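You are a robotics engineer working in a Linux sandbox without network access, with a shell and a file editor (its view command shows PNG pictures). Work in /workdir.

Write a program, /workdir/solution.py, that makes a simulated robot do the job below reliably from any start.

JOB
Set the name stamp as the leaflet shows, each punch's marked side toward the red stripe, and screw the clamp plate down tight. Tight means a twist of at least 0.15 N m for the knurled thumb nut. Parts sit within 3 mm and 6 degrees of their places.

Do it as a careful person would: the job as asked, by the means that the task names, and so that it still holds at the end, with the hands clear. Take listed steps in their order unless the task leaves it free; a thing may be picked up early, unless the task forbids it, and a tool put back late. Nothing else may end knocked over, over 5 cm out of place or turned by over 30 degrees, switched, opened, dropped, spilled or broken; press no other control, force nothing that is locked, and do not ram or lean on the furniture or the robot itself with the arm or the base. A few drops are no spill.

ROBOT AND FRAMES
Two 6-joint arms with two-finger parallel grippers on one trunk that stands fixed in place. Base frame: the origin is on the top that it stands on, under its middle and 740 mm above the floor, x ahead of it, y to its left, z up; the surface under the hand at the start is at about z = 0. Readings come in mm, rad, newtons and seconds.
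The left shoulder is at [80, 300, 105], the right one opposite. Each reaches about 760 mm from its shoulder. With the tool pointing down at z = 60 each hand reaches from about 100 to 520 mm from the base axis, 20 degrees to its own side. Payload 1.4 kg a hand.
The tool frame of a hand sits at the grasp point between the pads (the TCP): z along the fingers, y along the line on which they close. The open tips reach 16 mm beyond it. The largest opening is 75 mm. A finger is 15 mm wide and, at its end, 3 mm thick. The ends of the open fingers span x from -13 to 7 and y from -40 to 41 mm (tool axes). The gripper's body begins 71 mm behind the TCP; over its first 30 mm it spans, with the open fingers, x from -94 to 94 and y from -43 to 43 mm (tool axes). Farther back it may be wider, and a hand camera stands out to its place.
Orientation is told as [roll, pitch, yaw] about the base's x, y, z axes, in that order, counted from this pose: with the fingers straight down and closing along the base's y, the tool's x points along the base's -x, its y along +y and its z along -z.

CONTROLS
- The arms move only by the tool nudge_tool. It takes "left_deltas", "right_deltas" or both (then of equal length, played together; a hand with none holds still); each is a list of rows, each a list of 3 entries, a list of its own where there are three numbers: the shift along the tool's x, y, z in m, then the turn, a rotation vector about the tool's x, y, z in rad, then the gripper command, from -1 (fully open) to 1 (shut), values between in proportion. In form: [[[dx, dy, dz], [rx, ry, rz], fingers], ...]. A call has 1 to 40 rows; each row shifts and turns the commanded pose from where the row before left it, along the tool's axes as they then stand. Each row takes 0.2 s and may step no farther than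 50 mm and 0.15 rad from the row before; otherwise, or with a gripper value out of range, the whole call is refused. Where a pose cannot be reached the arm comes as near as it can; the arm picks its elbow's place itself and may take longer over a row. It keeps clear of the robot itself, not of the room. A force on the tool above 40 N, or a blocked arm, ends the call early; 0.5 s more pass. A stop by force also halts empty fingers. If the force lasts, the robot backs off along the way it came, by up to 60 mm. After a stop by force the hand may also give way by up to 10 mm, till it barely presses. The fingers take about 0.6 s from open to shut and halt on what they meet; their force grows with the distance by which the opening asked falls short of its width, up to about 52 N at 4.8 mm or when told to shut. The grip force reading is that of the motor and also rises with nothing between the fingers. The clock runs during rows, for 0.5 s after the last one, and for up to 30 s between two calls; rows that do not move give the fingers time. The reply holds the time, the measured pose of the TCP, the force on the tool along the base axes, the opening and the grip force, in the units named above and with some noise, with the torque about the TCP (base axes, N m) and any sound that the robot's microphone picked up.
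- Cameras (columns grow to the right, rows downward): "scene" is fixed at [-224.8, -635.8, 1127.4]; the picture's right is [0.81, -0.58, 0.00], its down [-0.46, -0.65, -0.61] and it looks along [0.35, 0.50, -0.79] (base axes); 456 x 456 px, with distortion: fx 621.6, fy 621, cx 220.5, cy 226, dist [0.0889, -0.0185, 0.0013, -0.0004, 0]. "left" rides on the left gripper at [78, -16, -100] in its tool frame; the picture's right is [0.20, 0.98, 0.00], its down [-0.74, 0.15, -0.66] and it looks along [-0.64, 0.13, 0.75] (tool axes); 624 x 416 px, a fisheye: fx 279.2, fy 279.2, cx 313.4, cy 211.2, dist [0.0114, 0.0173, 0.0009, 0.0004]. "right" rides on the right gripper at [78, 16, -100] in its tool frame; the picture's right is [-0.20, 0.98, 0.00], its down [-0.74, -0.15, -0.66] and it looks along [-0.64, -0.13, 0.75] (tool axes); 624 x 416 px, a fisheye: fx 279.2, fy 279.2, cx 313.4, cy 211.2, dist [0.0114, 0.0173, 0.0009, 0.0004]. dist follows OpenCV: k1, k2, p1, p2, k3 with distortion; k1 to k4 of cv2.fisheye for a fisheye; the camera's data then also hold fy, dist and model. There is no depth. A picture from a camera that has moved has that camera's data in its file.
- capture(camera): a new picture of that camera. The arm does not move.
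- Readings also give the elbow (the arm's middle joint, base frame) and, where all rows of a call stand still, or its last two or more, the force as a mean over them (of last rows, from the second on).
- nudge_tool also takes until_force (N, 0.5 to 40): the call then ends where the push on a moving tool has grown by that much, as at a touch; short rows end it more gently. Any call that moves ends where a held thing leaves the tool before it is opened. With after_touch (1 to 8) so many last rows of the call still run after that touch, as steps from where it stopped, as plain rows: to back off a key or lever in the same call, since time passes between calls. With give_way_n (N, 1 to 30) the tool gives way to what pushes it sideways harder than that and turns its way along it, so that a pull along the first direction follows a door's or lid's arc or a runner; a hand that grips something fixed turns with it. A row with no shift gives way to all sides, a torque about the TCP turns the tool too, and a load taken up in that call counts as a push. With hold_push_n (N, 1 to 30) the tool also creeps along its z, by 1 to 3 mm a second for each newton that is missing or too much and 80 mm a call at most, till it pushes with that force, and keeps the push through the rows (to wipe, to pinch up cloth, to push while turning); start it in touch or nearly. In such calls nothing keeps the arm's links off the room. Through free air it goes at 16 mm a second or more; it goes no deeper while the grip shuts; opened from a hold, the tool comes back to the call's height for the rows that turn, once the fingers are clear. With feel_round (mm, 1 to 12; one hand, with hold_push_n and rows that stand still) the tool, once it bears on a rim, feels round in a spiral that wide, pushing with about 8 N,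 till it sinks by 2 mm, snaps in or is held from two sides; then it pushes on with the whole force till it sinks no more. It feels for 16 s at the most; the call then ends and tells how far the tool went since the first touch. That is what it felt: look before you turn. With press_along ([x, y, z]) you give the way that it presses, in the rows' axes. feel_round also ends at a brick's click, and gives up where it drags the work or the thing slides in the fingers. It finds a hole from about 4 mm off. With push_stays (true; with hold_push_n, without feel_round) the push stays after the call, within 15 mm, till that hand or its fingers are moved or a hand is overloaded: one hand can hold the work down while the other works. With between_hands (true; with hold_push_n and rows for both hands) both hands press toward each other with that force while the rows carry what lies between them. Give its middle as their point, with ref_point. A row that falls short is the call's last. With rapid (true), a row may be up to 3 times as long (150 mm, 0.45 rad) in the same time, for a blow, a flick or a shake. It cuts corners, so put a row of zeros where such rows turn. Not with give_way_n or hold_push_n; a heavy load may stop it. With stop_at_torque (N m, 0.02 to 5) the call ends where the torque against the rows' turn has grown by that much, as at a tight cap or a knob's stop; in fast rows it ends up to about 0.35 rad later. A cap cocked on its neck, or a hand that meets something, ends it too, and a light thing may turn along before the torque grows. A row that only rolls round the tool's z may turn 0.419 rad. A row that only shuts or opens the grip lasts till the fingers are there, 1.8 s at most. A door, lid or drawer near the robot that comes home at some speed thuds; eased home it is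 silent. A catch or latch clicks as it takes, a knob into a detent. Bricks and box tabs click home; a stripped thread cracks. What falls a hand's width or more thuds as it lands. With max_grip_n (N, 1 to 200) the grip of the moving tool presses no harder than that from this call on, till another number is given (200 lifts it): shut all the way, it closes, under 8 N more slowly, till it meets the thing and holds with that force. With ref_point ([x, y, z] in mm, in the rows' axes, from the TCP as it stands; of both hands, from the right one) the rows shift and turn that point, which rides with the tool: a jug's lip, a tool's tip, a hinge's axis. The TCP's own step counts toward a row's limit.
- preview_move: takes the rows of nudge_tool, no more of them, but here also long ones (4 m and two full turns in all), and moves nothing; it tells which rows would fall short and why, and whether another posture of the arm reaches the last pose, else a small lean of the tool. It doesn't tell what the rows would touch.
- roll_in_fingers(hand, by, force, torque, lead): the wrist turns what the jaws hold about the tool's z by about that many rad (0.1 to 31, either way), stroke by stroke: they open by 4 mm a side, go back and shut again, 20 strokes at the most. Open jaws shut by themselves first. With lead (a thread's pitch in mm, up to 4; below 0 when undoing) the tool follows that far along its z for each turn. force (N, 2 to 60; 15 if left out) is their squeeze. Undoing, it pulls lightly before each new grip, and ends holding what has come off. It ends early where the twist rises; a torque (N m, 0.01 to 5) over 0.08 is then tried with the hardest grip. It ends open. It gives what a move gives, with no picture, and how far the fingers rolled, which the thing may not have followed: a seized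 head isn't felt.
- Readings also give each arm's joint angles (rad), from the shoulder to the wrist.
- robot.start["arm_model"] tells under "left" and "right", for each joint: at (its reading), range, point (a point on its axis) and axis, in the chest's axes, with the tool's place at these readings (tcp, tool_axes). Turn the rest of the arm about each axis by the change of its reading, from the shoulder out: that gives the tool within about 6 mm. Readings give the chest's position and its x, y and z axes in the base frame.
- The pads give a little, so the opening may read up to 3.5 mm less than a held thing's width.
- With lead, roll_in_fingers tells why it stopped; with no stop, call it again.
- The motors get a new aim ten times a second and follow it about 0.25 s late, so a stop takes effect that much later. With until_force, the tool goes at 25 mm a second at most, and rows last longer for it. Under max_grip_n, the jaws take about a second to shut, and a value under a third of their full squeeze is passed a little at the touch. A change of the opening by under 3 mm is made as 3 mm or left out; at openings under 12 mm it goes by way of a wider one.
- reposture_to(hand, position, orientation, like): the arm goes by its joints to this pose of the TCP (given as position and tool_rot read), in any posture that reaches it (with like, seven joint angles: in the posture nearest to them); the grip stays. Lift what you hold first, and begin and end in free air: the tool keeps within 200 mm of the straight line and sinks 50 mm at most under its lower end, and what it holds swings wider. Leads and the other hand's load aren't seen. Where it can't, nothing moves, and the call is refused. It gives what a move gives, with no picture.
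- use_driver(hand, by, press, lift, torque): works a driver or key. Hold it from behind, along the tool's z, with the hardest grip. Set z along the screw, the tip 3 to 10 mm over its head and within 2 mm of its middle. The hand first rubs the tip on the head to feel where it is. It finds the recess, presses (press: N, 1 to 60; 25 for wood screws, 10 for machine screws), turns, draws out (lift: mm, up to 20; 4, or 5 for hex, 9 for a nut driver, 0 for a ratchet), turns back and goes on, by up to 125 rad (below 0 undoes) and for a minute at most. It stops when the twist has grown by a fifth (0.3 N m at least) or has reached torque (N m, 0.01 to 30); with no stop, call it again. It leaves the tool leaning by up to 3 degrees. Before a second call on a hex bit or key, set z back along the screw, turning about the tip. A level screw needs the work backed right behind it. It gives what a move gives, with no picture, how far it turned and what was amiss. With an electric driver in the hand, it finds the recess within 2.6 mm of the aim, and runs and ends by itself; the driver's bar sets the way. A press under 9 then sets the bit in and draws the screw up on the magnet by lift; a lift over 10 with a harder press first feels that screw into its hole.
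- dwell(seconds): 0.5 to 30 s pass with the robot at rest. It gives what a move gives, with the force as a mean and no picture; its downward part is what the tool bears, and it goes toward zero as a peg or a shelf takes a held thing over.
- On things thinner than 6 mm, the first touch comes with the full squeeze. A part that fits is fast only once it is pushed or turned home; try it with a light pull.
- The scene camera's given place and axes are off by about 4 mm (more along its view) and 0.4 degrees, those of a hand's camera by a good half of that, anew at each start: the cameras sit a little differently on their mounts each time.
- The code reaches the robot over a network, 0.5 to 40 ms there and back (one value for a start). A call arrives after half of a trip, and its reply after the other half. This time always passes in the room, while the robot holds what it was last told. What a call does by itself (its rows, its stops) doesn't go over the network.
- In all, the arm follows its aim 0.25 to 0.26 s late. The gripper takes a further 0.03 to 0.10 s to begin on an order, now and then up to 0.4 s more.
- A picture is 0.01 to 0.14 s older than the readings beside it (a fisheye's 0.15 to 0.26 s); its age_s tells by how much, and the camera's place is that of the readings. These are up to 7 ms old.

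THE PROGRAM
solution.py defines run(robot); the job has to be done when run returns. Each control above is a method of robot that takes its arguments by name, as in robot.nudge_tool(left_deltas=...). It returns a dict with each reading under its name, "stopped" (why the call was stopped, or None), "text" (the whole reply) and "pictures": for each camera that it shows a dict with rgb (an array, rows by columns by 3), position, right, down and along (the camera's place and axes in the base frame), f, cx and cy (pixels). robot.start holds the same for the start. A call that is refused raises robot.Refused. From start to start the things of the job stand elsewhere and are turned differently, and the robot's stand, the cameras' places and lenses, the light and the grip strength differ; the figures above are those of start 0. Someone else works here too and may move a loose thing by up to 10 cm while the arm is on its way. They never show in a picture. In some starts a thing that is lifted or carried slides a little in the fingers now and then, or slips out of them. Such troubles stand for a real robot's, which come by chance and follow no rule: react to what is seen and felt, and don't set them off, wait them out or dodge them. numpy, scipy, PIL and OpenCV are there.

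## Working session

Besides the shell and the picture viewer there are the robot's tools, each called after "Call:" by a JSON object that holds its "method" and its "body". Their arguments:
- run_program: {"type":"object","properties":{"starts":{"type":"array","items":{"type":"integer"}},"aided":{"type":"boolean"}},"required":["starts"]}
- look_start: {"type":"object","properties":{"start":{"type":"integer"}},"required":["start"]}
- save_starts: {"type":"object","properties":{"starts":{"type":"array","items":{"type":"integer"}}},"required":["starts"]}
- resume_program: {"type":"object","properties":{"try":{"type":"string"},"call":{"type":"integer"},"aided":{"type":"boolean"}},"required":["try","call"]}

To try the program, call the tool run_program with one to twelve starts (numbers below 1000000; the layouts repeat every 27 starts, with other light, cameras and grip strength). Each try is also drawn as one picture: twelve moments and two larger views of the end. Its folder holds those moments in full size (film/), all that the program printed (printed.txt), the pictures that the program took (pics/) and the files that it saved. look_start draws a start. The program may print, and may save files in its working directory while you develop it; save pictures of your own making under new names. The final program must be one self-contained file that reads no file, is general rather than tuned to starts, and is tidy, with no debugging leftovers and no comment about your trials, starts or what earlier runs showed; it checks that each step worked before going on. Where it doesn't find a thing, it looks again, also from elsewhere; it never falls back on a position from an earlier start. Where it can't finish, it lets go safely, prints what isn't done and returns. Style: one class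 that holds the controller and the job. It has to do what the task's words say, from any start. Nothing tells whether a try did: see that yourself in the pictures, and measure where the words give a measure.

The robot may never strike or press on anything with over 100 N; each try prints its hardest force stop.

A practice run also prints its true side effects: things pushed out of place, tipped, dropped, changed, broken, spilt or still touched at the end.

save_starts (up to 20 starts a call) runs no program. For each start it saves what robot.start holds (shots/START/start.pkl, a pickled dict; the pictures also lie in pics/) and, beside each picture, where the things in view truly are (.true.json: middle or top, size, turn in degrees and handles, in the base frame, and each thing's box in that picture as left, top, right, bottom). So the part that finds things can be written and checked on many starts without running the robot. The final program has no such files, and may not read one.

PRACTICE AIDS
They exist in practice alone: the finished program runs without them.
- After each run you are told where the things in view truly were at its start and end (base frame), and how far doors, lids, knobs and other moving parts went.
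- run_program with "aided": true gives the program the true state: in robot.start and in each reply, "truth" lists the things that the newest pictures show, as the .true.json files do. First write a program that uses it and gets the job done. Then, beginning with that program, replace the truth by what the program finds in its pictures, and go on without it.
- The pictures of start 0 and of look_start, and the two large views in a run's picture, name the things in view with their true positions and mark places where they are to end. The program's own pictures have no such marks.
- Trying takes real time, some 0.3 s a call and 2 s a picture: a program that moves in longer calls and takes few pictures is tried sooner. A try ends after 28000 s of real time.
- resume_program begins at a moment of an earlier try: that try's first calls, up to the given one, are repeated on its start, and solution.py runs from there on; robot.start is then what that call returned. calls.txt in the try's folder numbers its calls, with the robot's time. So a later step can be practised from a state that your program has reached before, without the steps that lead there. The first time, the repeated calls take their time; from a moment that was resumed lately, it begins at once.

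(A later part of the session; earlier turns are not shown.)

View /workdir/v/a.png

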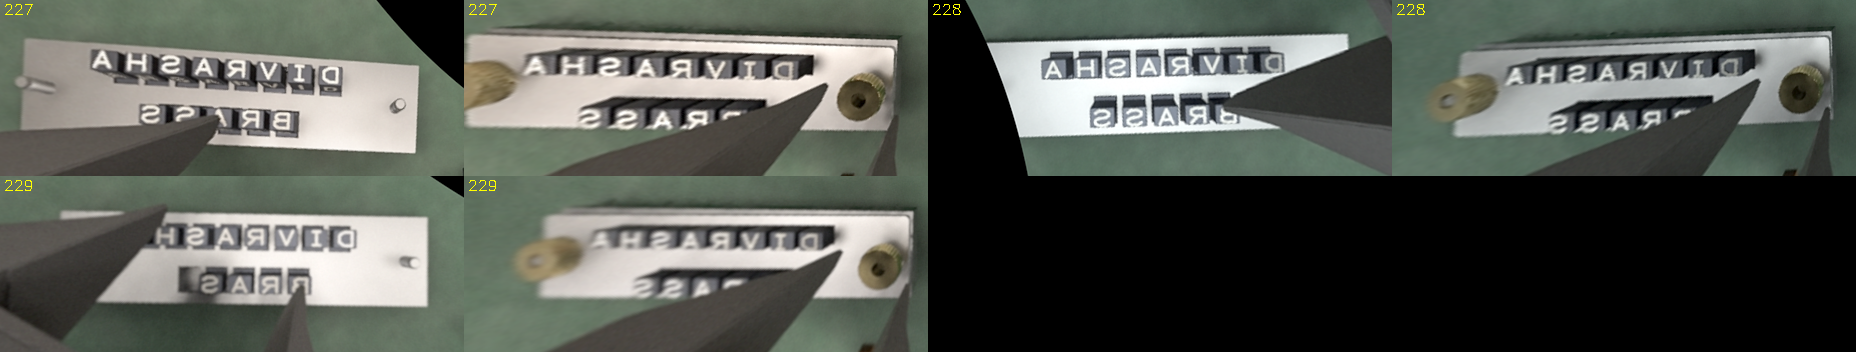

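```bash
cd /workdir && awk '$2>735 && $2<1260' runs/044_start228/calls.txt | awk '{printf "%s:%s:%s  ", $1,$2,substr($4,1,3)} END{print ""}' | fold -w 220; ls runs/044_start228/pics/*.png | sed 's/.*\///' | sort -n | awk -F_ '$1>400' | tr '\n' ' ' | fold -w 220
```

```text
389:737.7:nud  390:737.7:cap  391:747.2:nud  392:747.2:pre  393:753.0:nud  394:753.0:cap  395:755.8:nud  396:756.7:nud  397:758.0:nud  398:758.9:nud  399:760.6:nud  400:762.7:nud  401:762.7:cap  402:764.9:nud  403:764.9:
cap  404:765.8:nud  405:766.8:nud  406:767.7:nud  407:768.6:nud  408:769.5:nud  409:771.2:nud  410:778.0:nud  411:778.0:cap  412:779.5:nud  413:779.5:cap  414:780.7:nud  415:782.6:nud  416:782.6:cap  417:786.2:nud  418:7
86.2:cap  419:788.5:nud  420:788.5:cap  421:791.2:nud  422:791.2:cap  423:794.5:nud  424:794.5:cap  425:797.0:nud  426:797.0:cap  427:799.7:nud  428:799.7:cap  429:801.8:nud  430:801.8:cap  431:804.2:nud  432:804.2:cap  
433:806.7:nud  434:806.7:cap  435:814.3:nud  436:814.3:cap  437:818.1:nud  438:818.1:cap  439:820.7:nud  440:820.7:cap  441:827.8:nud  442:827.8:cap  443:830.3:nud  444:830.3:cap  445:832.7:nud  446:832.7:cap  447:835.3:
nud  448:835.3:cap  449:837.7:nud  450:837.7:cap  451:841.8:nud  452:841.8:cap  453:844.4:nud  454:844.4:cap  455:847.5:nud  456:847.5:cap  457:849.8:nud  458:849.8:cap  459:852.0:nud  460:852.0:cap  461:855.5:nud  462:8
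55.5:cap  463:863.7:nud  464:863.8:cap  465:865.6:nud  466:865.6:cap  467:867.9:nud  468:867.9:cap  469:869.7:nud  470:869.7:cap  471:874.0:nud  472:879.7:nud  473:879.7:cap  474:882.1:nud  475:883.6:nud  476:884.7:nud  
477:885.8:nud  478:888.2:nud  479:892.2:nud  480:892.2:cap  481:894.9:nud  482:894.9:cap  483:897.9:nud  484:897.9:cap  485:900.6:nud  486:900.6:cap  487:902.8:nud  488:902.8:cap  489:905.4:nud  490:905.4:cap  491:912.5:
nud  492:919.5:nud  493:919.5:cap  494:921.7:nud  495:921.7:cap  496:924.3:nud  497:924.3:cap  498:927.6:nud  499:927.6:cap  500:931.7:nud  501:931.7:cap  502:940.1:nud  503:940.1:cap  504:942.3:nud  505:942.3:cap  506:9
45.4:nud  507:945.4:cap  508:947.8:nud  509:947.9:cap  510:950.5:nud  511:950.5:cap  512:953.6:nud  513:953.6:cap  514:961.7:nud  515:961.7:cap  516:965.8:nud  517:965.8:cap  518:970.3:nud  519:970.3:cap  520:974.6:nud  
521:974.6:cap  522:977.3:nud  523:977.3:cap  524:985.0:nud  525:985.1:cap  526:987.8:nud  527:987.8:cap  528:990.8:nud  529:990.8:cap  530:993.0:nud  531:993.0:cap  532:995.9:nud  533:995.9:cap  534:998.6:nud  535:998.6:
cap  536:1001.5:nud  537:1001.5:cap  538:1003.8:nud  539:1003.8:cap  540:1009.4:nud  541:1013.5:nud  542:1013.5:cap  543:1019.9:nud  544:1019.9:cap  545:1022.5:nud  546:1022.5:cap  547:1029.6:nud  548:1029.6:cap  549:103
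2.2:nud  550:1032.2:cap  551:1035.2:nud  552:1035.2:cap  553:1037.6:nud  554:1037.6:cap  555:1040.4:nud  556:1040.4:cap  557:1042.9:nud  558:1042.9:cap  559:1045.9:nud  560:1045.9:cap  561:1048.3:nud  562:1048.3:cap  563
:1053.8:nud  564:1057.8:nud  565:1057.9:cap  566:1064.3:nud  567:1064.3:cap  568:1067.0:nud  569:1067.0:cap  570:1075.3:nud  571:1081.0:nud  572:1081.0:cap  573:1083.4:nud  574:1084.3:nud  575:1085.8:nud  576:1087.4:nud 
 577:1089.2:nud  578:1090.4:nud  579:1092.7:nud  580:1092.7:cap  581:1095.7:nud  582:1097.0:nud  583:1098.1:nud  584:1100.2:nud  585:1104.1:nud  586:1104.1:cap  587:1106.6:nud  588:1106.6:cap  589:1109.4:nud  590:1109.4:
cap  591:1111.8:nud  592:1111.8:cap  593:1114.2:nud  594:1114.2:cap  595:1122.0:nud  596:1128.3:nud  597:1128.3:cap  598:1130.1:nud  599:1130.1:cap  600:1132.8:nud  601:1132.8:cap  602:1135.2:nud  603:1135.2:cap  604:114
2.1:nud  605:1142.1:cap  606:1146.1:nud  607:1149.3:nud  608:1149.3:cap  609:1154.2:nud  610:1154.2:cap  611:1156.1:nud  612:1156.1:cap  613:1159.6:nud  614:1159.6:cap  615:1163.4:nud  616:1163.4:pre  617:1169.3:nud  618
:1169.4:cap  619:1172.2:nud  620:1173.5:nud  621:1174.6:nud  622:1176.7:nud  623:1176.7:cap  624:1178.9:nud  625:1178.9:cap  626:1179.8:nud  627:1180.8:nud  628:1181.7:nud  629:1182.6:nud  630:1184.3:nud  631:1191.1:nud 
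 632:1191.1:cap  633:1192.5:nud  634:1192.5:cap  635:1194.5:nud  636:1196.4:nud  637:1196.4:cap  638:1211.4:nud  639:1211.4:pre  640:1215.2:nud  641:1215.2:cap  642:1218.3:nud  643:1219.2:nud  644:1220.7:nud  645:1222.3:
nud  646:1224.7:nud  647:1226.8:nud  648:1226.8:cap  649:1228.4:nud  650:1229.3:nud  651:1230.2:nud  652:1231.2:nud  653:1232.1:nud  654:1233.0:nud  655:1234.5:nud  656:1241.8:nud  657:1243.4:nud  658:1244.3:nud  659:124
5.2:nud  660:1246.7:nud  661:1255.0:nud  662:1255.0:cap  663:1255.9:nud  664:1257.7:nud  665:1258.6:nud  666:1259.7:nud  
407_right.png 414_right.png 421_right.png 427_right.png 438_right.png 442_left.png 449_left.png 451_left.png 460_left.png 462_left.png 465_left.png 467_left.png 469_left.png 471_left.png 473_left.png 475_left.png 477_lef
t.png 479_left.png 481_left.png 483_left.png 486_left.png 488_left.png 490_left.png 492_left.png 494_left.png 496_left.png 498_left.png 500_left.png 502_left.png 504_left.png 506_left.png 508_left.png 510_left.png 512_le
ft.png 515_left.png 517_left.png 519_left.png 521_left.png 524_right.png 531_right.png 533_right.png 535_right.png 537_right.png 539_right.png 541_right.png 545_left.png 547_left.png 549_left.png 551_left.png 553_left.pn
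g 555_left.png 557_left.png 559_left.png 561_left.png 563_left.png 565_left.png 568_left.png 570_left.png 572_left.png 574_left.png 576_left.png 578_left.png 580_left.png 582_left.png 584_left.png 586_left.png 588_left.p
ng 590_left.png 592_left.png 596_left.png 598_left.png 600_left.png 602_left.png 604_left.png 606_left.png 608_left.png 610_left.png 612_left.png 614_left.png 616_left.png 619_left.png 621_left.png 624_left.png 627_right
.png 635_right.png 641_right.png 643_right.png 645_right.png 647_right.png 649_right.png 653_right.png 655_right.png 657_right.png 659_right.png 661_right.png 664_left.png 666_left.png 668_left.png 670_left.png 674_right
.png 679_right.png 681_right.png 689_right.png 691_right.png 694_right.png 698_left.png 705_left.png 720_left.png 780_right.png 787_right.png 798_right.png 
```

```bash
cd /workdir && python3 - <<'EOF'
import cv2,numpy as np,glob
d='runs/044_start228/pics/'
names=['449_left','451_left','460_left','462_left','465_left','467_left','469_left','471_left','475_left','519_left','521_left','531_right','619_left','621_left','624_left','627_right']
t=[]
for n in names:
    im=cv2.imread(d+n+'.png'); im=cv2.resize(im,None,fx=.75,fy=.75,interpolation=cv2.INTER_AREA)
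    cv2.putText(im,n,(4,18),0,.6,(0,255,255),2); t.append(im)
cv2.imwrite('v/b.png',np.vstack([np.hstack(t[i:i+4]) for i in range(0,16,4)]))
EOF
```

```text
(no output)
```

View /workdir/v/b.png

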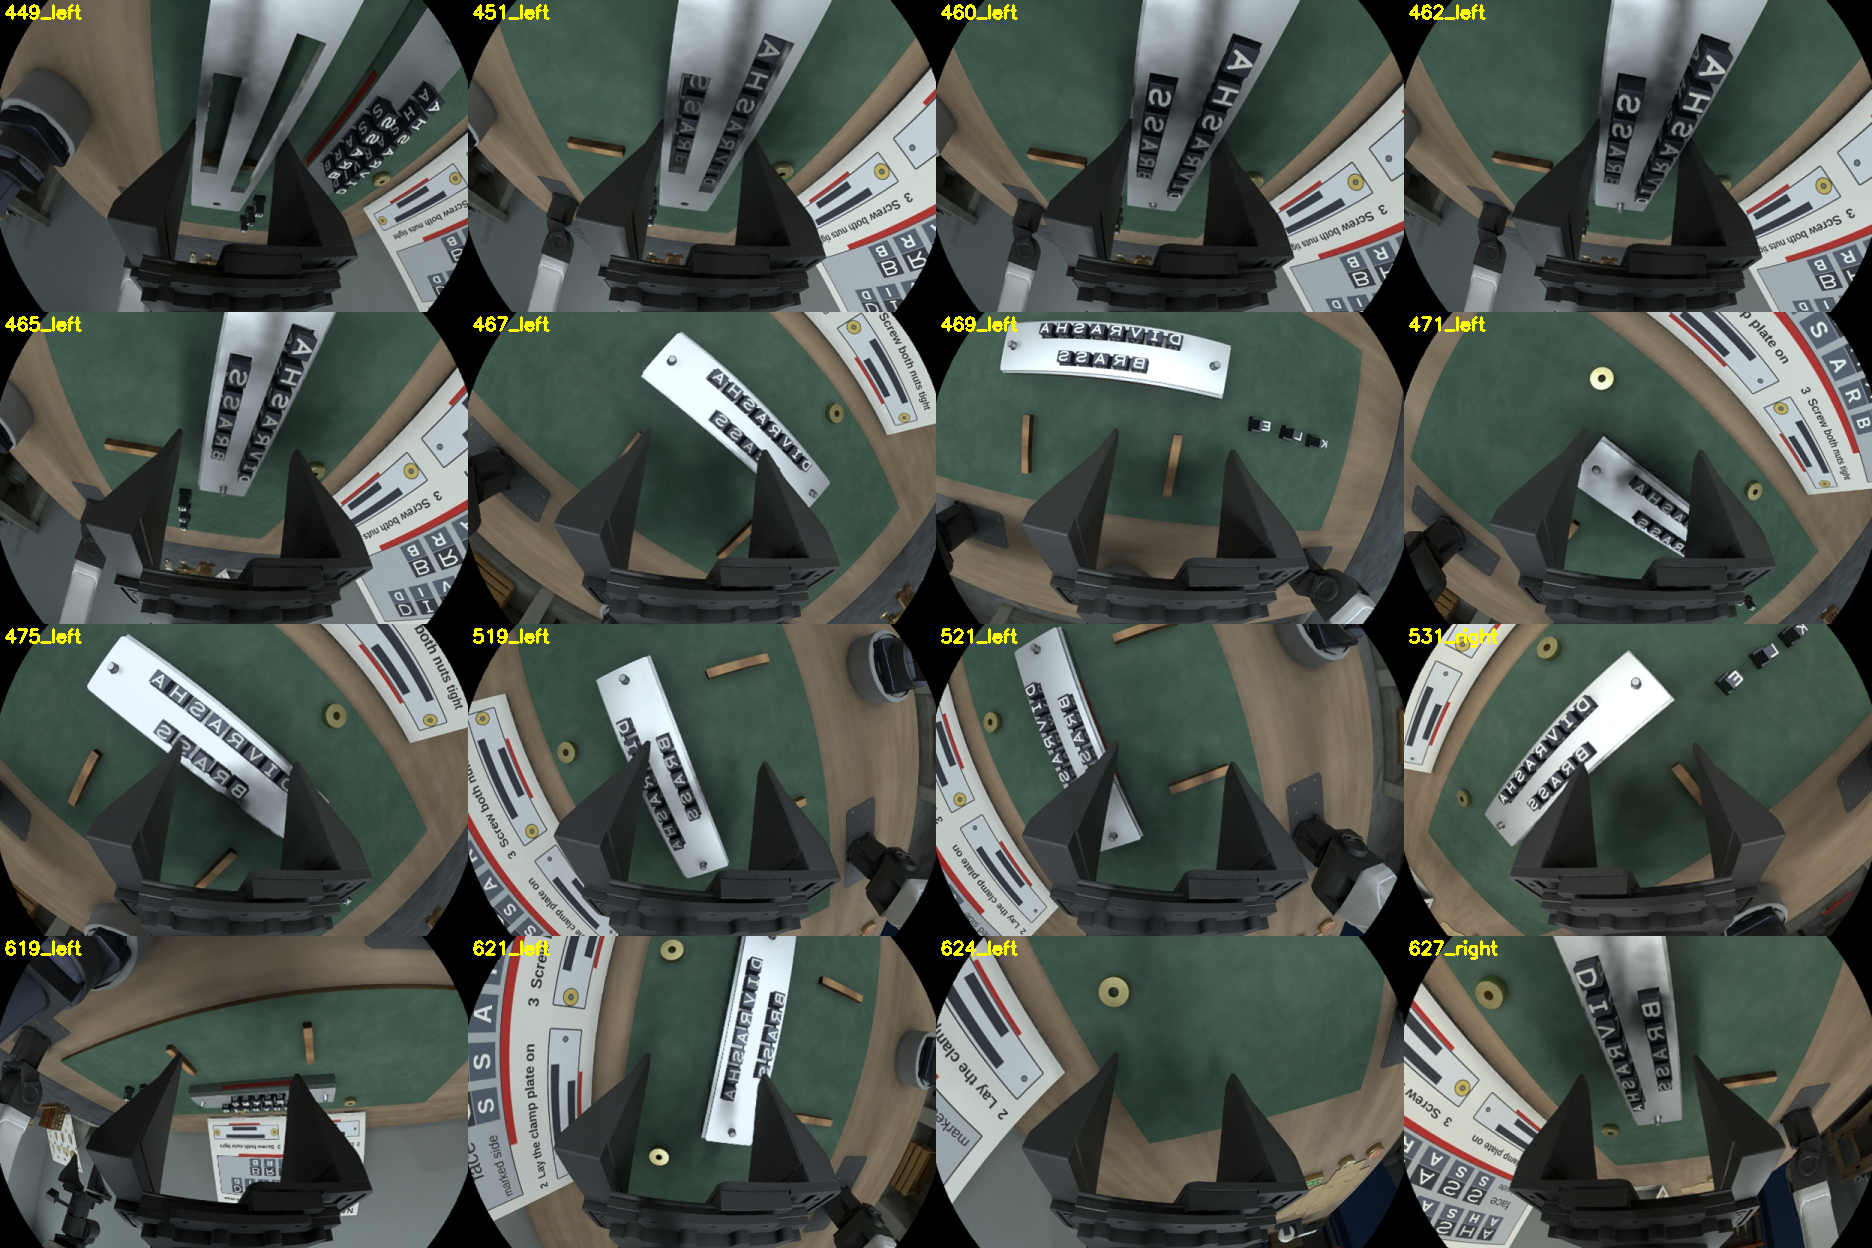

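```bash
cd /workdir && ls dev src; cat build.sh; for f in fit_plate watch_plate look landmarks locate new_view close_views find_again lose move_away release; do awk -v f="$f" '$0 ~ "    def "f"\\(" {p=1; print; next} p && /^    def |^    # /{exit} p{print}' solution.py; done
```

```text
dev:
__pycache__
anom.py
ba.pkl
ba.py
cam.py
ctl.py
drops.py
ed.py
err.py
err2.py
ex.py
final_037.py
fr.py
harness.py
hv.py
job.py
kin.py
lay.py
lf.py
off.py
peek.py
pf.py
proof.py
pv.py
rp.py
sc1.py
sc2.py
sc3.py
sc4.py
sc5.py
sc_r.py
sheet.py
sol_019.py
sol_020.py
sol_022.py
t1.py
t10.py
t11.py
t12.py
t13.py
t2.py
t20.py
t21.py
t22.py
t23.py
t24.py
t25.py
t26.py
t27.py
t28.py
t29.py
t3.py
t30.py
t4.py
t40.py
t41.py
t42.py
t43.py
t44.py
t45.py
t46.py
t47.py
t5.py
t6.py
t7.py
t8.py
t9.py
t_a.py
t_b.py
t_c.py
t_d.py
t_e.py
t_f.py
t_g.py
t_h.py
t_pl.py
t_read.py
tex.pkl
tidy.py
vw.py

src:
a_head.py
b_geometry.py
c_motion.py
d_vision.py
e_room.py
f_search.py
g_handle.py
h_job.py
# usage: sh build.sh [dev [SCENARIO_FILE] | final]
cd /workdir; cat src/[a-z]_*.py > dev/job.py
if [ "$1" = dev ]; then cat dev/job.py dev/harness.py $2 > solution.py; fi
if [ "$1" = final ]; then grep -v '# DBG$' dev/job.py | cat -s > /tmp/s.py; python3 dev/tidy.py; fi
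python3 -m py_compile dev/job.py solution.py
    def fit_plate(self, views, place, spread, reaches=(9, 3, 2)):
        """Fits the plate's edges to pictures. Gives its pose and the share of the edges found."""
        doubt, good, seen = np.diag(np.square(spread)), 0, 10
        for view in views:
            fit = self.align(view, self.plate_edges(place), place, doubt, reaches)
            place, doubt = fit.change @ place, fit.doubt
            good, seen = good + fit.good.sum(), seen + fit.seen.sum()
        return place, good / seen

    def watch_plate(self, view, arm):
        """Notes how the plate lies in the fingers. Tells whether the picture showed that."""
        for spread, reaches in (((.5, 2, 2, .05, .005, .008), (9, 3, 2)),
                                ((1, 5, 8, .1, .03, .02), (25, 14, 7, 3, 2))):
            place, match = self.fit_plate([view], self.plate.pose, spread, reaches)
            if match > 0.55:
                self.plate.pose, self.plate.grasp = place, inv(self.tool(arm)) @ place
                return True
        return False

    def look(self, arm):
        picture = self.robot.capture(camera=arm.name)["pictures"][arm.name]
        view = self.new_view(picture, None, arm)
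        if arm.held:
            arm.held.pose = self.tool(arm) @ arm.held.grasp
        self.register(arm, view)
        if arm.held:
            arm.held.pose = self.tool(arm) @ arm.held.grasp
        return view

    def new_view(self, picture, place, arm=None):
        """A picture made ready for measuring, with the hand's own pixels masked."""
        rgb = cv2.GaussianBlur(picture["rgb"].astype(np.float32), (0, 0), 0.6)
        hand = np.zeros(rgb.shape[:2], np.uint8)
        if arm:
            for piece in self.hand_points(arm.gap, 6):
                outline = pixels(picture, moved(inv(arm.camera), piece)).round().astype(np.int32)
                cv2.fillConvexPoly(hand, cv2.convexHull(outline), 1)
            grey = np.median(rgb[ndimage.binary_erosion(hand, iterations=8)], axis=0) + 5
            rgb *= grey.mean() / grey
        red, green, blue = rgb.transpose(2, 0, 1)
        light, top = (red + blue) / 2, np.maximum(np.maximum(red, green), blue)
        colour = (np.maximum(red, green) - np.minimum(red, blue)) / (top + 20)
        lit = cv2.erode((cv2.blur(top, (5, 5)) > 6).astype(np.float32), np.ones((9, 9)))
        clear = lit * (1 - cv2.dilate(hand, np.ones((3, 3))))
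        margin = cv2.distanceTransform(np.pad(clear, 1).astype(np.uint8), cv2.DIST_L2, 5)
        return SimpleNamespace(
            lens=picture, pose=place, lit=lit, clear=clear, margin=margin[1:-1, 1:-1],
            channels=np.array([light, 200 * (green - red) / (green + red + 20),
                               200 * (blue - green) / (blue + green + 20),
                               200 * colour + np.maximum(light - 85, 0) / 1.5]))

    def close_views(self, point):
        """The few views of this search that show a point from nearest."""
        views = [view for view in self.views if self.framed(view, view.pose, point[None])[0]]
        return sorted(views, key=lambda view: norm(view.pose[:3, 3] - point))[:3]

    def find_again(self, thing, radius):
        """Searches around a thing's last pose. A nut that is still there has the same face up."""
        if thing is self.plate:
            return self.find_plate()
        self.search(thing.pose[:3, 3], radius)
        for nut in self.loose("nut") if thing.kind == "nut" else ():
            near = norm((nut.pose - thing.pose)[:2, 3]) < 30
            if near and nut.pose[:3, 2] @ thing.pose[:3, 2] < -0.5:
                nut.pose = overturned(nut.pose)

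    def lose(self, thing, why):
        self.miss(thing)
        raise RuntimeError(f"the {thing.kind} {why}")

    def move_away(self, thing):
        link = self.plan(thing, lambda relief: np.zeros((2, len(self.grasps[thing.kind].poses))))
        if np.isfinite(link.cost):
            self.pick(link.arm, thing, link.grasp)
            self.put_aside(link.arm)
        else:
            self.rescue(thing)

    def release(self, arm, place, opening):
        """Lets go of a thing that now has the given pose, and lifts the hand off it."""
        arm.held.pose, arm.held = place, None
        self.grip(arm, opening)
        self.rise(arm)
```

```bash
cd /workdir && grep -n "def " solution.py | cut -c1-120 | head -130; grep -h -i "plate" runs/040_start*/log.txt | cut -c1-200 | tail -50
```

```text
122:def pose(shift=(0, 0, 0), turn=(0, 0, 0)):
132:def turned(axis, angle):
135:def twisted(six):
138:def twist(m):
143:def moved(m, points):
146:def about(point, change):
150:def heading(m):
153:def grid(*axes):
157:def lowest(values):
161:def box(place, half_x, half_y, bottom, top):
165:def corners(solid):
168:def skin(sections, step):
179:def chain(q):
186:def joints_for(tool):
202:def torques(q, point, force):
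209:def load(q):
213:def eased(count):
217:def camera_pose(picture):
221:def pixels(lens, points):
233:def project(view, points):
236:def sample(image, where, outside=0.0):
240:def edge(start, end, side, channel, step=4.0, fine=False):
248:def rectangle(middle, half, inward, channel, trim, **options):
256:def stroke_image(letter, points, blur):
264:def best_place(points, image, patches, angles):
279:def plane(xs, ys, z):
282:def hand_poses(points, yaws, leans, back=0.0):
288:def creases(kind):
306:def body(kind):
311:def middle_of(thing):
314:def overturned(nut):
318:def resting(kind, tilts):
325:def grasps_of(kind):
343:def best_route(first, costs, finish, drawbacks):
361:    def __init__(self, robot):
375:    def new_thing(self, kind, place):
383:    def new_arm(self, name, side):
396:    def read(self, arm, reply):
402:    def joint_errors(self, model, q, way):
406:    def mounts(self, arm, model):
411:    def links(self, arm):
414:    def tool(self, arm, links=None, model=None):
422:    def links_for(self, arm, tool, margin=0.05):
430:    def lead_terms(self, q, way):
434:    def learn_lead(self, arm, joints):
445:    def rows(self, arm, aims):
452:    def send(self, arm, aims, **options):
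472:    def drive(self, arm, path, free=True, push=(0, 0, 0), **options):
499:    def straight(self, start, goal, step):
505:    def glide(self, arm, *goals, step=4.0, free=True, **options):
511:    def settle(self, arm, goal, within, lever=30.0):
519:    def descend(self, arm, *goals, within, lever=30.0):
530:    def resync(self, arm):
542:    def grip(self, arm, opening):
548:    def metal(self):
551:    def ground(self, points):
559:    def pocket(self, row, index):
565:    def boxes_of(self, thing, place=None):
574:    def trunk(self):
582:    def solids(self, but=()):
595:    def hidden(self, view, points, solids, grown=0.0):
610:    def hand_points(self, gap, step):
616:    def new_view(self, picture, place, arm=None):
638:    def framed(self, view, cameras, points):
644:    def find_edges(self, view, edges, change, reach):
664:    def align(self, view, edges, pivot, doubt, reaches, six=np.zeros(6)):
682:    def placed(self, edges, place):
687:    def mat_edges(self, view):
692:    def holder_edges(self, view):
703:    def plate_edges(self, place):
708:    def in_sight(self, view, edges):
712:    def register(self, arm, view):
753:    def look(self, arm):
763:    def mount_camera(self, arm):
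776:    def letter_patterns(self):
789:    def guess_letters(self, view, middle):
802:    def fit_letter(self, view, letter, place):
819:    def read_letter(self, view, middle):
830:    def face_toward(self, eye, point):
832:        def at(floor):
839:    def letters_in(self, view):
863:    def side_contrast(self, view, punch, place, side):
876:    def cover(self, view, solids, grown):
889:    def likeness(self, view, kind):
906:    def edge_field(self, view):
913:    def fit_outline(self, views, kind, places, spread):
942:    def refit(self, view, kind, place, spread):
946:    def fit_resting(self, views, kind, point):
963:    def fit_leaning(self, views, point, flat):
970:        def filled(places):
988:    def fit_plate(self, views, place, spread, reaches=(9, 3, 2)):
997:    def measure(self, view, thing):
1023:    def has_slid(self, view, arm):
1036:    def relief(self, but=()):
1046:    def clearance(self, relief, places, points):
1056:    def outline(self, arm, opening):
1063:    def carried(self, arm):
1070:    def above(self, arm, tool):
1075:    def rise(self, arm):
1082:    def make_way(self, arm):
1087:    def travel(self, arm, goal):
1095:    def arc(self, arm, goal, leeway=8):
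1129:    def parking(self, arm):
1132:    def park(self, arm):
1139:    def find_station(self):
1151:    def top_view(self, points, images):
1161:    def colourless(self, points):
1166:    def before_leaflet(self, points):
1170:    def find_leaflet(self):
1179:    def find_plate(self):
1200:    def outlooks(self, arm):
1216:    def sharpness(self, arm, cameras, points, normal):
1223:    def inspect(self, points, normal=Z, need=0.5):
1244:    def look_from(self, arm, links):
1257:    def calibrate(self, arm):
1269:    def note_letters(self, view):
1290:    def thing_at(self, kind, point):
1294:    def forget(self, thing):
1297:    def strays(self, kind):
1308:    def close_views(self, point):
1313:    def examine(self, kind, point):
1335:    def look_over(self, middle, radius):
1341:    def note_strays(self, middle, radius):
1350:    def note_stance(self, views, punch):
1367:    def search(self, middle=np.zeros(2), radius=500):
1371:    def find_again(self, thing, radius):
1381:    def find_marked_side(self, punch):
1393:    def note_mark(self, view, punch):
1407:    def effort(self, arm, tools, kind="punch"):
1426:    def room_from_body(self, arm, tools, links):
463 880 == the clamp plate real 593 cpu 42 MB 354
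467 886   plan plate [-85.   0.] 0.5 direct left 15.0 0.0
470 890    measure plate [ 0.02 -0.04  0.    0.    0.   -0.01] 0.96
475 897    plate in hand [-0.07 -0.58  1.29 -0.41 -0.12  0.07] 0.87 at [-116.22    3.79   26.28    0.28    0.37   -0.03]
477 899    plate in hand [-0.05  0.09  0.13 -0.   -0.1  -0.01] 0.92 at [-2.51  3.87 22.91  0.73  1.06  0.27]
485 913    plate in hand [-0.23  0.36  0.61  0.2   0.12  0.18] 0.85 at [ 0.1  -0.02  7.44  0.57  0.62  0.23]
487 914    plate in hand [-0.45  0.41  1.03  0.43  0.26  0.28] 0.70 at [-0.62 -1.27  4.81  0.15  0.15 -0.03]
450 853 == the clamp plate real 576 cpu 42 MB 374
454 858   plan plate [-85.   0.] 0.5 direct left 15.0 0.0
458 874    measure plate [-0.   -0.05  0.    0.    0.    0.  ] 0.96
463 881    plate in hand [-0.1   0.29 -0.67 -0.04 -0.01 -0.52] 0.87 at [-114.96    1.42   25.38    0.2    -0.07   -0.35]
465 883    plate in hand [-0.08  0.16  0.27  0.02  0.07 -0.01] 0.88 at [ 1.69  1.43 25.48  0.18  0.09  0.35]
472 895    plate in hand [-0.2   0.25  0.43 -0.04  0.13  0.19] 0.75 at [-0.74  1.19  5.37  0.48  0.69 -0.1 ]
474 897    plate in hand [-0.04  0.04  0.07  0.04  0.11  0.02] 0.74 at [-0.76  0.66  4.54 -0.05  0.1   0.1 ]
414 729 == the clamp plate real 501 cpu 32 MB 369
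418 735   plan plate [-85.   0.] 0.6 direct right 15.0 0.0
421 739    measure plate [ 0.01 -0.08  0.    0.    0.    0.01] 0.96
426 747    plate in hand [ 0.27  0.12  1.6   0.21 -0.21  0.3 ] 0.85 at [-116.62   -3.06   25.16   -0.71    0.75    0.34]
428 749    plate in hand [-0.02 -0.07  0.08  0.01 -0.12  0.  ] 0.91 at [-2.29 -2.54 22.96 -0.82  0.96 -0.04]
437 763    plate in hand [-0.16 -0.18  0.42  0.06  0.07 -0.1 ] 0.80 at [-0.41 -1.11  7.55 -0.38  0.73 -0.17]
439 765    plate in hand [-0.04 -0.09  0.13 -0.12  0.07 -0.08] 0.71 at [-1.98 -0.68  3.92 -0.45 -0.44 -0.28]
375 699 == the clamp plate real 481 cpu 30 MB 338
377 703   plan plate [-85.   0.] 0.5 direct left 15.0 0.0
380 708    measure plate [ 0.02 -0.11  0.    0.    0.    0.  ] 0.96
386 716    plate in hand [-0.15  0.99  0.04  0.1  -0.11 -0.08] 0.92 at [-117.66    3.06   26.38    0.16    0.15   -0.18]
388 718    plate in hand [-0.01  0.01  0.03 -0.   -0.06 -0.01] 0.96 at [-2.84 -0.57 22.22  0.04  0.85  0.17]
393 728    plate in hand [-0.3   0.41  0.8   0.24  0.19  0.16] 0.80 at [-0.52  1.81  6.81  0.68  0.77 -0.02]
395 730    plate in hand [ 0.05 -0.08 -0.2  -0.06  0.09 -0.04] 0.69 at [-1.16  1.78  2.8   0.16 -0.08 -0.01]
```

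```bash
cd /workdir && sed -n '548,775p;988,1022p' solution.py
```

```text
    def metal(self):
        return [box(self.holder, *HOLDER, 0, HOLDER_TOP), *self.boxes_of(self.plate)]

    def ground(self, points):
        """The height of the table, the mat, the holder or the plate at given places."""
        heights = np.zeros(points.shape[:-1])
        for place, half in [box(np.eye(4), *np.add(MAT, 1), 0, MAT_TOP), *self.metal()]:
            inside = (abs((points - place[:3, 3])[..., :2] @ place[:2, :2]) < half[:2]).all(-1)
            heights = np.where(inside, place[2, 3] + half[2], heights)
        return heights

    def pocket(self, row, index):
        """The pose of a punch that sits in a pocket."""
        x, letters = LINES[row]
        y = (index - (len(letters) - 1) / 2) * PITCH
        return self.holder @ pose((x, y, POCKET_FLOOR), -np.pi / 2 * Z)

    def boxes_of(self, thing, place=None):
        place = thing.pose if place is None else place
        if thing.kind == "punch":
            return [box(place, *FOOT), box(place, *SHANK[:3], 31)]
        if thing.kind == "plate":
            return [box(place, *PLATE, 0, PLATE_THICK)]
        return [box(place @ turned(Z, angle), NUT_RADIUS, 0.6 * NUT_RADIUS, 0, NUT_HIGH)
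                for angle in np.pi / 3 * np.arange(3)]

    def trunk(self):
        """Boxes around the robot's mast and the feet of its arms."""
        solids = [box(self.base, 52, 52, 0, 90), box(self.base, 32, 32, 0, 600)]
        for arm in self.arms:
            foot = self.base @ arm.foot
            solids += [box(foot, 38, 102, 0, 5), box(foot, 45, 45, 0, 150)]
        return solids

    def solids(self, but=()):
        """Boxes around all that stands on the mat and the table."""
        solids = self.trunk()
        for side in (1, -1):
            solids += [box(self.holder @ pose((0, side * STUD_Y, 0)), 4, 4, 28, STUD_TOP),
                       box(pose((PLATE_X, side * 90, 0)), 42, 7, 0, REST_TOP)]
        if not any(self.holder is other for other in but):
            solids.append(box(self.holder, *HOLDER, 0, HOLDER_TOP))
        for thing in [self.plate, *self.things]:
            if not any(thing is other for other in but):
                solids += self.boxes_of(thing)
        return solids

    def hidden(self, view, points, solids, grown=0.0):
        """Which points lie behind or in one of the solids, seen from the camera."""
        eye, hit = view.pose[:3, 3], np.zeros(len(points), bool)
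        rays = (points - eye).astype(np.float32)
        for place, half in solids:
            start = (eye - place[:3, 3]) @ place[:3, :3]
            along = place[:3, :3].T.astype(np.float32) @ rays.T + 1e-6
            a, b = ((side * (half + grown) - start)[:, None].astype(np.float32) / along
                    for side in (-1, 1))
            enter, leave = np.minimum(a, b).max(0), np.maximum(a, b).min(0)
            hit |= (enter < leave) & (enter < 0.995) & (leave > 0)
        return hit

    # Pictures

    def hand_points(self, gap, step):
        """Points on the hand in the tool frame, one array for each convex piece."""
        pieces = [(piece + gap / 2 * Y) * (1, side, 1)
                  for piece in skin(FINGER, step) for side in (1, -1)]
        return pieces + skin(PALM, 2 * step) + skin(WRIST, 2 * step)

    def new_view(self, picture, place, arm=None):
        """A picture made ready for measuring, with the hand's own pixels masked."""
        rgb = cv2.GaussianBlur(picture["rgb"].astype(np.float32), (0, 0), 0.6)
        hand = np.zeros(rgb.shape[:2], np.uint8)
        if arm:
            for piece in self.hand_points(arm.gap, 6):
                outline = pixels(picture, moved(inv(arm.camera), piece)).round().astype(np.int32)
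                cv2.fillConvexPoly(hand, cv2.convexHull(outline), 1)
            grey = np.median(rgb[ndimage.binary_erosion(hand, iterations=8)], axis=0) + 5
            rgb *= grey.mean() / grey
        red, green, blue = rgb.transpose(2, 0, 1)
        light, top = (red + blue) / 2, np.maximum(np.maximum(red, green), blue)
        colour = (np.maximum(red, green) - np.minimum(red, blue)) / (top + 20)
        lit = cv2.erode((cv2.blur(top, (5, 5)) > 6).astype(np.float32), np.ones((9, 9)))
        clear = lit * (1 - cv2.dilate(hand, np.ones((3, 3))))
        margin = cv2.distanceTransform(np.pad(clear, 1).astype(np.uint8), cv2.DIST_L2, 5)
        return SimpleNamespace(
            lens=picture, pose=place, lit=lit, clear=clear, margin=margin[1:-1, 1:-1],
            channels=np.array([light, 200 * (green - red) / (green + red + 20),
                               200 * (blue - green) / (blue + green + 20),
                               200 * colour + np.maximum(light - 85, 0) / 1.5]))

    def framed(self, view, cameras, points):
        """Whether things at the points lie wholly in a view like this one, from camera poses."""
        local = moved(inv(cameras), points)
        margin = sample(view.margin, pixels(view.lens, local)) / view.lens["f"]
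        return margin * norm(local, axis=-1) > 17

    def find_edges(self, view, edges, change, reach):
        """Searches across each edge point, so many pixels to both sides, for the steepest rise.
        Gives the pixels, the search directions, which points are in view and which were found."""
        at, ahead, aside = (project(view, moved(change, edges[:, :3] + step / 2))
                            for step in (0, edges[:, 3:6], edges[:, 6:9]))
        across = (ahead - at)[:, ::-1] * (1, -1)
        across *= (np.sign(((aside - at) * across).sum(1)) / (norm(across, axis=1) + 1e-9))[:, None]
        steps = np.arange(-reach - 1, reach + 1.1, 0.5)
        line = at[:, None] + steps[:, None] * across[:, None]
        where = np.broadcast_arrays(edges[:, 9:10], line[..., 1], line[..., 0])
        profile = ndimage.map_coordinates(view.channels, where, order=1, mode="nearest")
        rise = 2 * ndimage.gaussian_filter1d(profile, 1.5, order=1) * sample(view.clear, line)
        peak = rise[:, 2:-2].argmax(1) + 2
        before, best, after = (rise[np.arange(len(peak)), peak + i] for i in (-1, 0, 1))
        bend = 2 * best - before - after + 1e-6
        offset = steps[peak] + np.clip((after - before) / bend, -2, 2) / 4
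        seen = sample(view.clear, at) > 0.99
        found = seen & (best > 5) & (best >= before) & (best >= after)
        return at + offset[:, None] * across, across, seen, found

    def align(self, view, edges, pivot, doubt, reaches, six=np.zeros(6)):
        """Fits edges to a picture by a twist about the pivot, whose covariance is the doubt."""
        to_pivot, nudges = inv(pivot), np.vstack([np.zeros(6), 1e-4 * np.eye(6)])
        for reach in reaches:
            change = pivot @ twisted(six) @ to_pivot
            target, across, seen, found = self.find_edges(view, edges, change, reach)
            found &= (edges[:, 10] == 0) | (reach <= 3)
            for width in np.maximum(0.5, reach / np.array([2, 3, 5])):
                at = project(view, moved(pivot @ twisted(six + nudges) @ to_pivot, edges[:, :3]))
                off = ((at - target) * across).sum(-1)
                slope = (off[1:] - off[0]) / 1e-4
                weighted = slope * found / (1 + (off[0] / width) ** 2) / max(1, reach / 3) ** 2
                left = doubt @ inv(np.eye(6) + weighted @ slope.T @ doubt)
                six = left @ weighted @ (six @ slope - off[0])
        good = found & (abs(off[0]) < 1.2)
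        return SimpleNamespace(change=pivot @ twisted(six) @ to_pivot, doubt=left, seen=seen,
                               good=good, share=good.sum() / max(seen.sum(), 10))

    def placed(self, edges, place):
        turn = place[:3, :3].T
        return np.hstack([moved(place, edges[:, :3]), edges[:, 3:6] @ turn, edges[:, 6:9] @ turn,
                          edges[:, 9:]])

    def mat_edges(self, view):
        edges = rectangle(MAT_TOP * Z, MAT, 1, GREEN, 4, step=8)
        edges[((view.pose[:3, 3] - edges[:, :3]) * edges[:, 6:9]).sum(1) < 0, 2] = FELT_BOTTOM
        return edges

    def holder_edges(self, view):
        """The holder's outline, and those rims of empty pockets whose wall faces the camera."""
        taken = [thing.seat for thing in self.things]
        edges = [self.placed(rectangle(HOLDER_TOP * Z, HOLDER, 1, LIGHT, 2), self.holder)]
        mouth = rectangle(POCKET_DEPTH * Z, POCKET[::-1], -1, LIGHT, 2.5, fine=True)
        for seat in (seat for seat in SEATS if seat not in taken):
            rim = self.placed(mouth, self.pocket(*seat))
            sight = rim[:, :3] - view.pose[:3, 3]
            edges.append(rim[(sight * rim[:, 6:9]).sum(1) > (sight ** 2).sum(1) / 700])
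        return np.vstack(edges)

    def plate_edges(self, place):
        edges = [rectangle(x * X + PLATE_THICK * Z, half, -1, LIGHT, 2, fine=True)
                 for x, half in SLOTS] + [rectangle(PLATE_THICK * Z, PLATE, 1, LIGHT, 5)]
        return self.placed(np.vstack(edges), place)

    def in_sight(self, view, edges):
        inside = sample(view.lit, project(view, edges[:, :3])) > 0
        return edges[inside][~self.hidden(view, edges[inside, :3] + Z, self.solids())]

    def register(self, arm, view):
        """Finds the camera's true pose from the station's edges and calibrates the arm by it."""
        keep = np.exp(-abs(arm.q - arm.last_look).max() / 0.3)
        fade = np.r_[np.ones(30), np.full(6, keep)]
        arm.model, arm.last_look = arm.model * fade, arm.q
        drift = np.diag(ARM_SPREAD ** 2 * (1.0001 - fade ** 2))
        arm.doubt = arm.doubt * np.outer(fade, fade) + drift
        models = arm.model + np.vstack([np.zeros(36), 1e-4 * np.eye(36)])
        cameras = self.tool(arm, model=models) @ arm.camera
        view.pose = cameras[0]
        slope = twist(inv(cameras[1:]) @ view.pose).T / 1e-4
        doubt = slope @ arm.doubt @ slope.T
        fixed = self.in_sight(view, np.vstack([self.mat_edges(view), self.holder_edges(view)]))
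        edges = fixed
        if self.plate_is_landmark:
            edges = np.vstack([fixed, self.in_sight(view, self.plate_edges(self.plate.pose))])
        fit = self.align(view, edges, view.pose, doubt, (7, 3, 2))
        wider = arm.doubt + np.diag(ARM_SPREAD ** 2) / 30
        wide = slope @ wider @ slope.T
        for guess in self.random.multivariate_normal(np.zeros(6), wide, 6 if arm.looks > 2 else 16):
            if fit.share > 0.85 or fit.seen.sum() < 30:
                break
            other = self.align(view, edges, view.pose, wide, (30, 20, 14, 7, 3, 2), guess)
            if other.share > fit.share + 0.1:
                fit, doubt, arm.doubt = other, wide, wider
        good, seen = (np.add.reduceat(np.r_[part, 0], [0, len(fixed)])
                      for part in (fit.good, fit.seen))
        if good[0] > 0.75 * seen[0] > 40 and good[1] < 0.3 * seen[1] and seen[1] > 60:
            self.plate_is_landmark = False
            if not self.plate.seat:
                self.lost.append(self.plate)
            return self.register(arm, view)
        view.sure = fit.share > (0.6 if arm.looks else 0.8) and fit.good.sum() > 25
        if view.sure:
            gain = arm.doubt @ slope.T @ inv(doubt)
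            arm.doubt -= gain @ (doubt - fit.doubt) @ gain.T
            seen_from = inv(fit.change) @ view.pose
            for _ in range(2):
                arm.model += gain @ twist(inv(seen_from) @ self.tool(arm) @ arm.camera)
            view.pose, arm.looks = seen_from, arm.looks + 1

    def look(self, arm):
        picture = self.robot.capture(camera=arm.name)["pictures"][arm.name]
        view = self.new_view(picture, None, arm)
        if arm.held:
            arm.held.pose = self.tool(arm) @ arm.held.grasp
        self.register(arm, view)
        if arm.held:
            arm.held.pose = self.tool(arm) @ arm.held.grasp
        return view

    def mount_camera(self, arm):
        """Finds where the camera sits on the hand, from the open fingers in the first picture."""
        view = self.new_view(self.robot.start["pictures"][arm.name], arm.camera, arm)
        arm.window, view.clear = view, view.lit
        edges = np.vstack([edge(*((np.array([a, b]) + arm.gap / 2 * Y) * (1, side, 1)),
                                out * (1, side, 1), PLAIN, step=2)
                           for a, b, out in FINGER_EDGES for side in (1, -1)])
        fit = self.align(view, edges, np.eye(4), np.diag([5.0, 4, 6, 0, 0, 0]), (10, 5, 2))
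        if fit.share > 0.45:
            arm.camera = inv(fit.change) @ arm.camera

    # Letters

    def fit_plate(self, views, place, spread, reaches=(9, 3, 2)):
        """Fits the plate's edges to pictures. Gives its pose and the share of the edges found."""
        doubt, good, seen = np.diag(np.square(spread)), 0, 10
        for view in views:
            fit = self.align(view, self.plate_edges(place), place, doubt, reaches)
            place, doubt = fit.change @ place, fit.doubt
            good, seen = good + fit.good.sum(), seen + fit.seen.sum()
        return place, good / seen

    def measure(self, view, thing):
        """Where a picture shows a thing, near to its noted pose; None if it isn't there."""
        place = thing.pose
        if thing is self.plate:
            for spread, reaches, needed in (((2, 2, 0, 0, 0, 0.02), (9, 3, 2), 0.8),
                                            ((3, 3, 3, 0.03, 0.1, 0.02), (14, 7, 3, 2), 0.55)):
                place, match = self.fit_plate([view], thing.pose, spread, reaches)
                if match > needed:
                    return place
            return None
        if thing.letter:
            starts = pose(grid(range(-6, 7, 3), range(-6, 7, 3), 0)) @ place
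            read, match = max((self.fit_letter(view, thing.letter, start) for start in starts),
                              key=lambda fit: fit[1])
            if self.read_letter(view, read[:3, 3] + FACE_Z * Z)[2] > max(match + 0.04, 0.9):
                return None
            if match > 0.68:
                return read
            if match > 0.5:
                place = read
            elif self.troubles < 2:
                return None
        turn = 0.15 * (thing.kind == "punch")
        place, match = self.refit(view, thing.kind, place, (3, 3, 0, 0, 0, turn))
        return place if match > 0.33 - 0.04 * min(self.troubles, 3) else None
```

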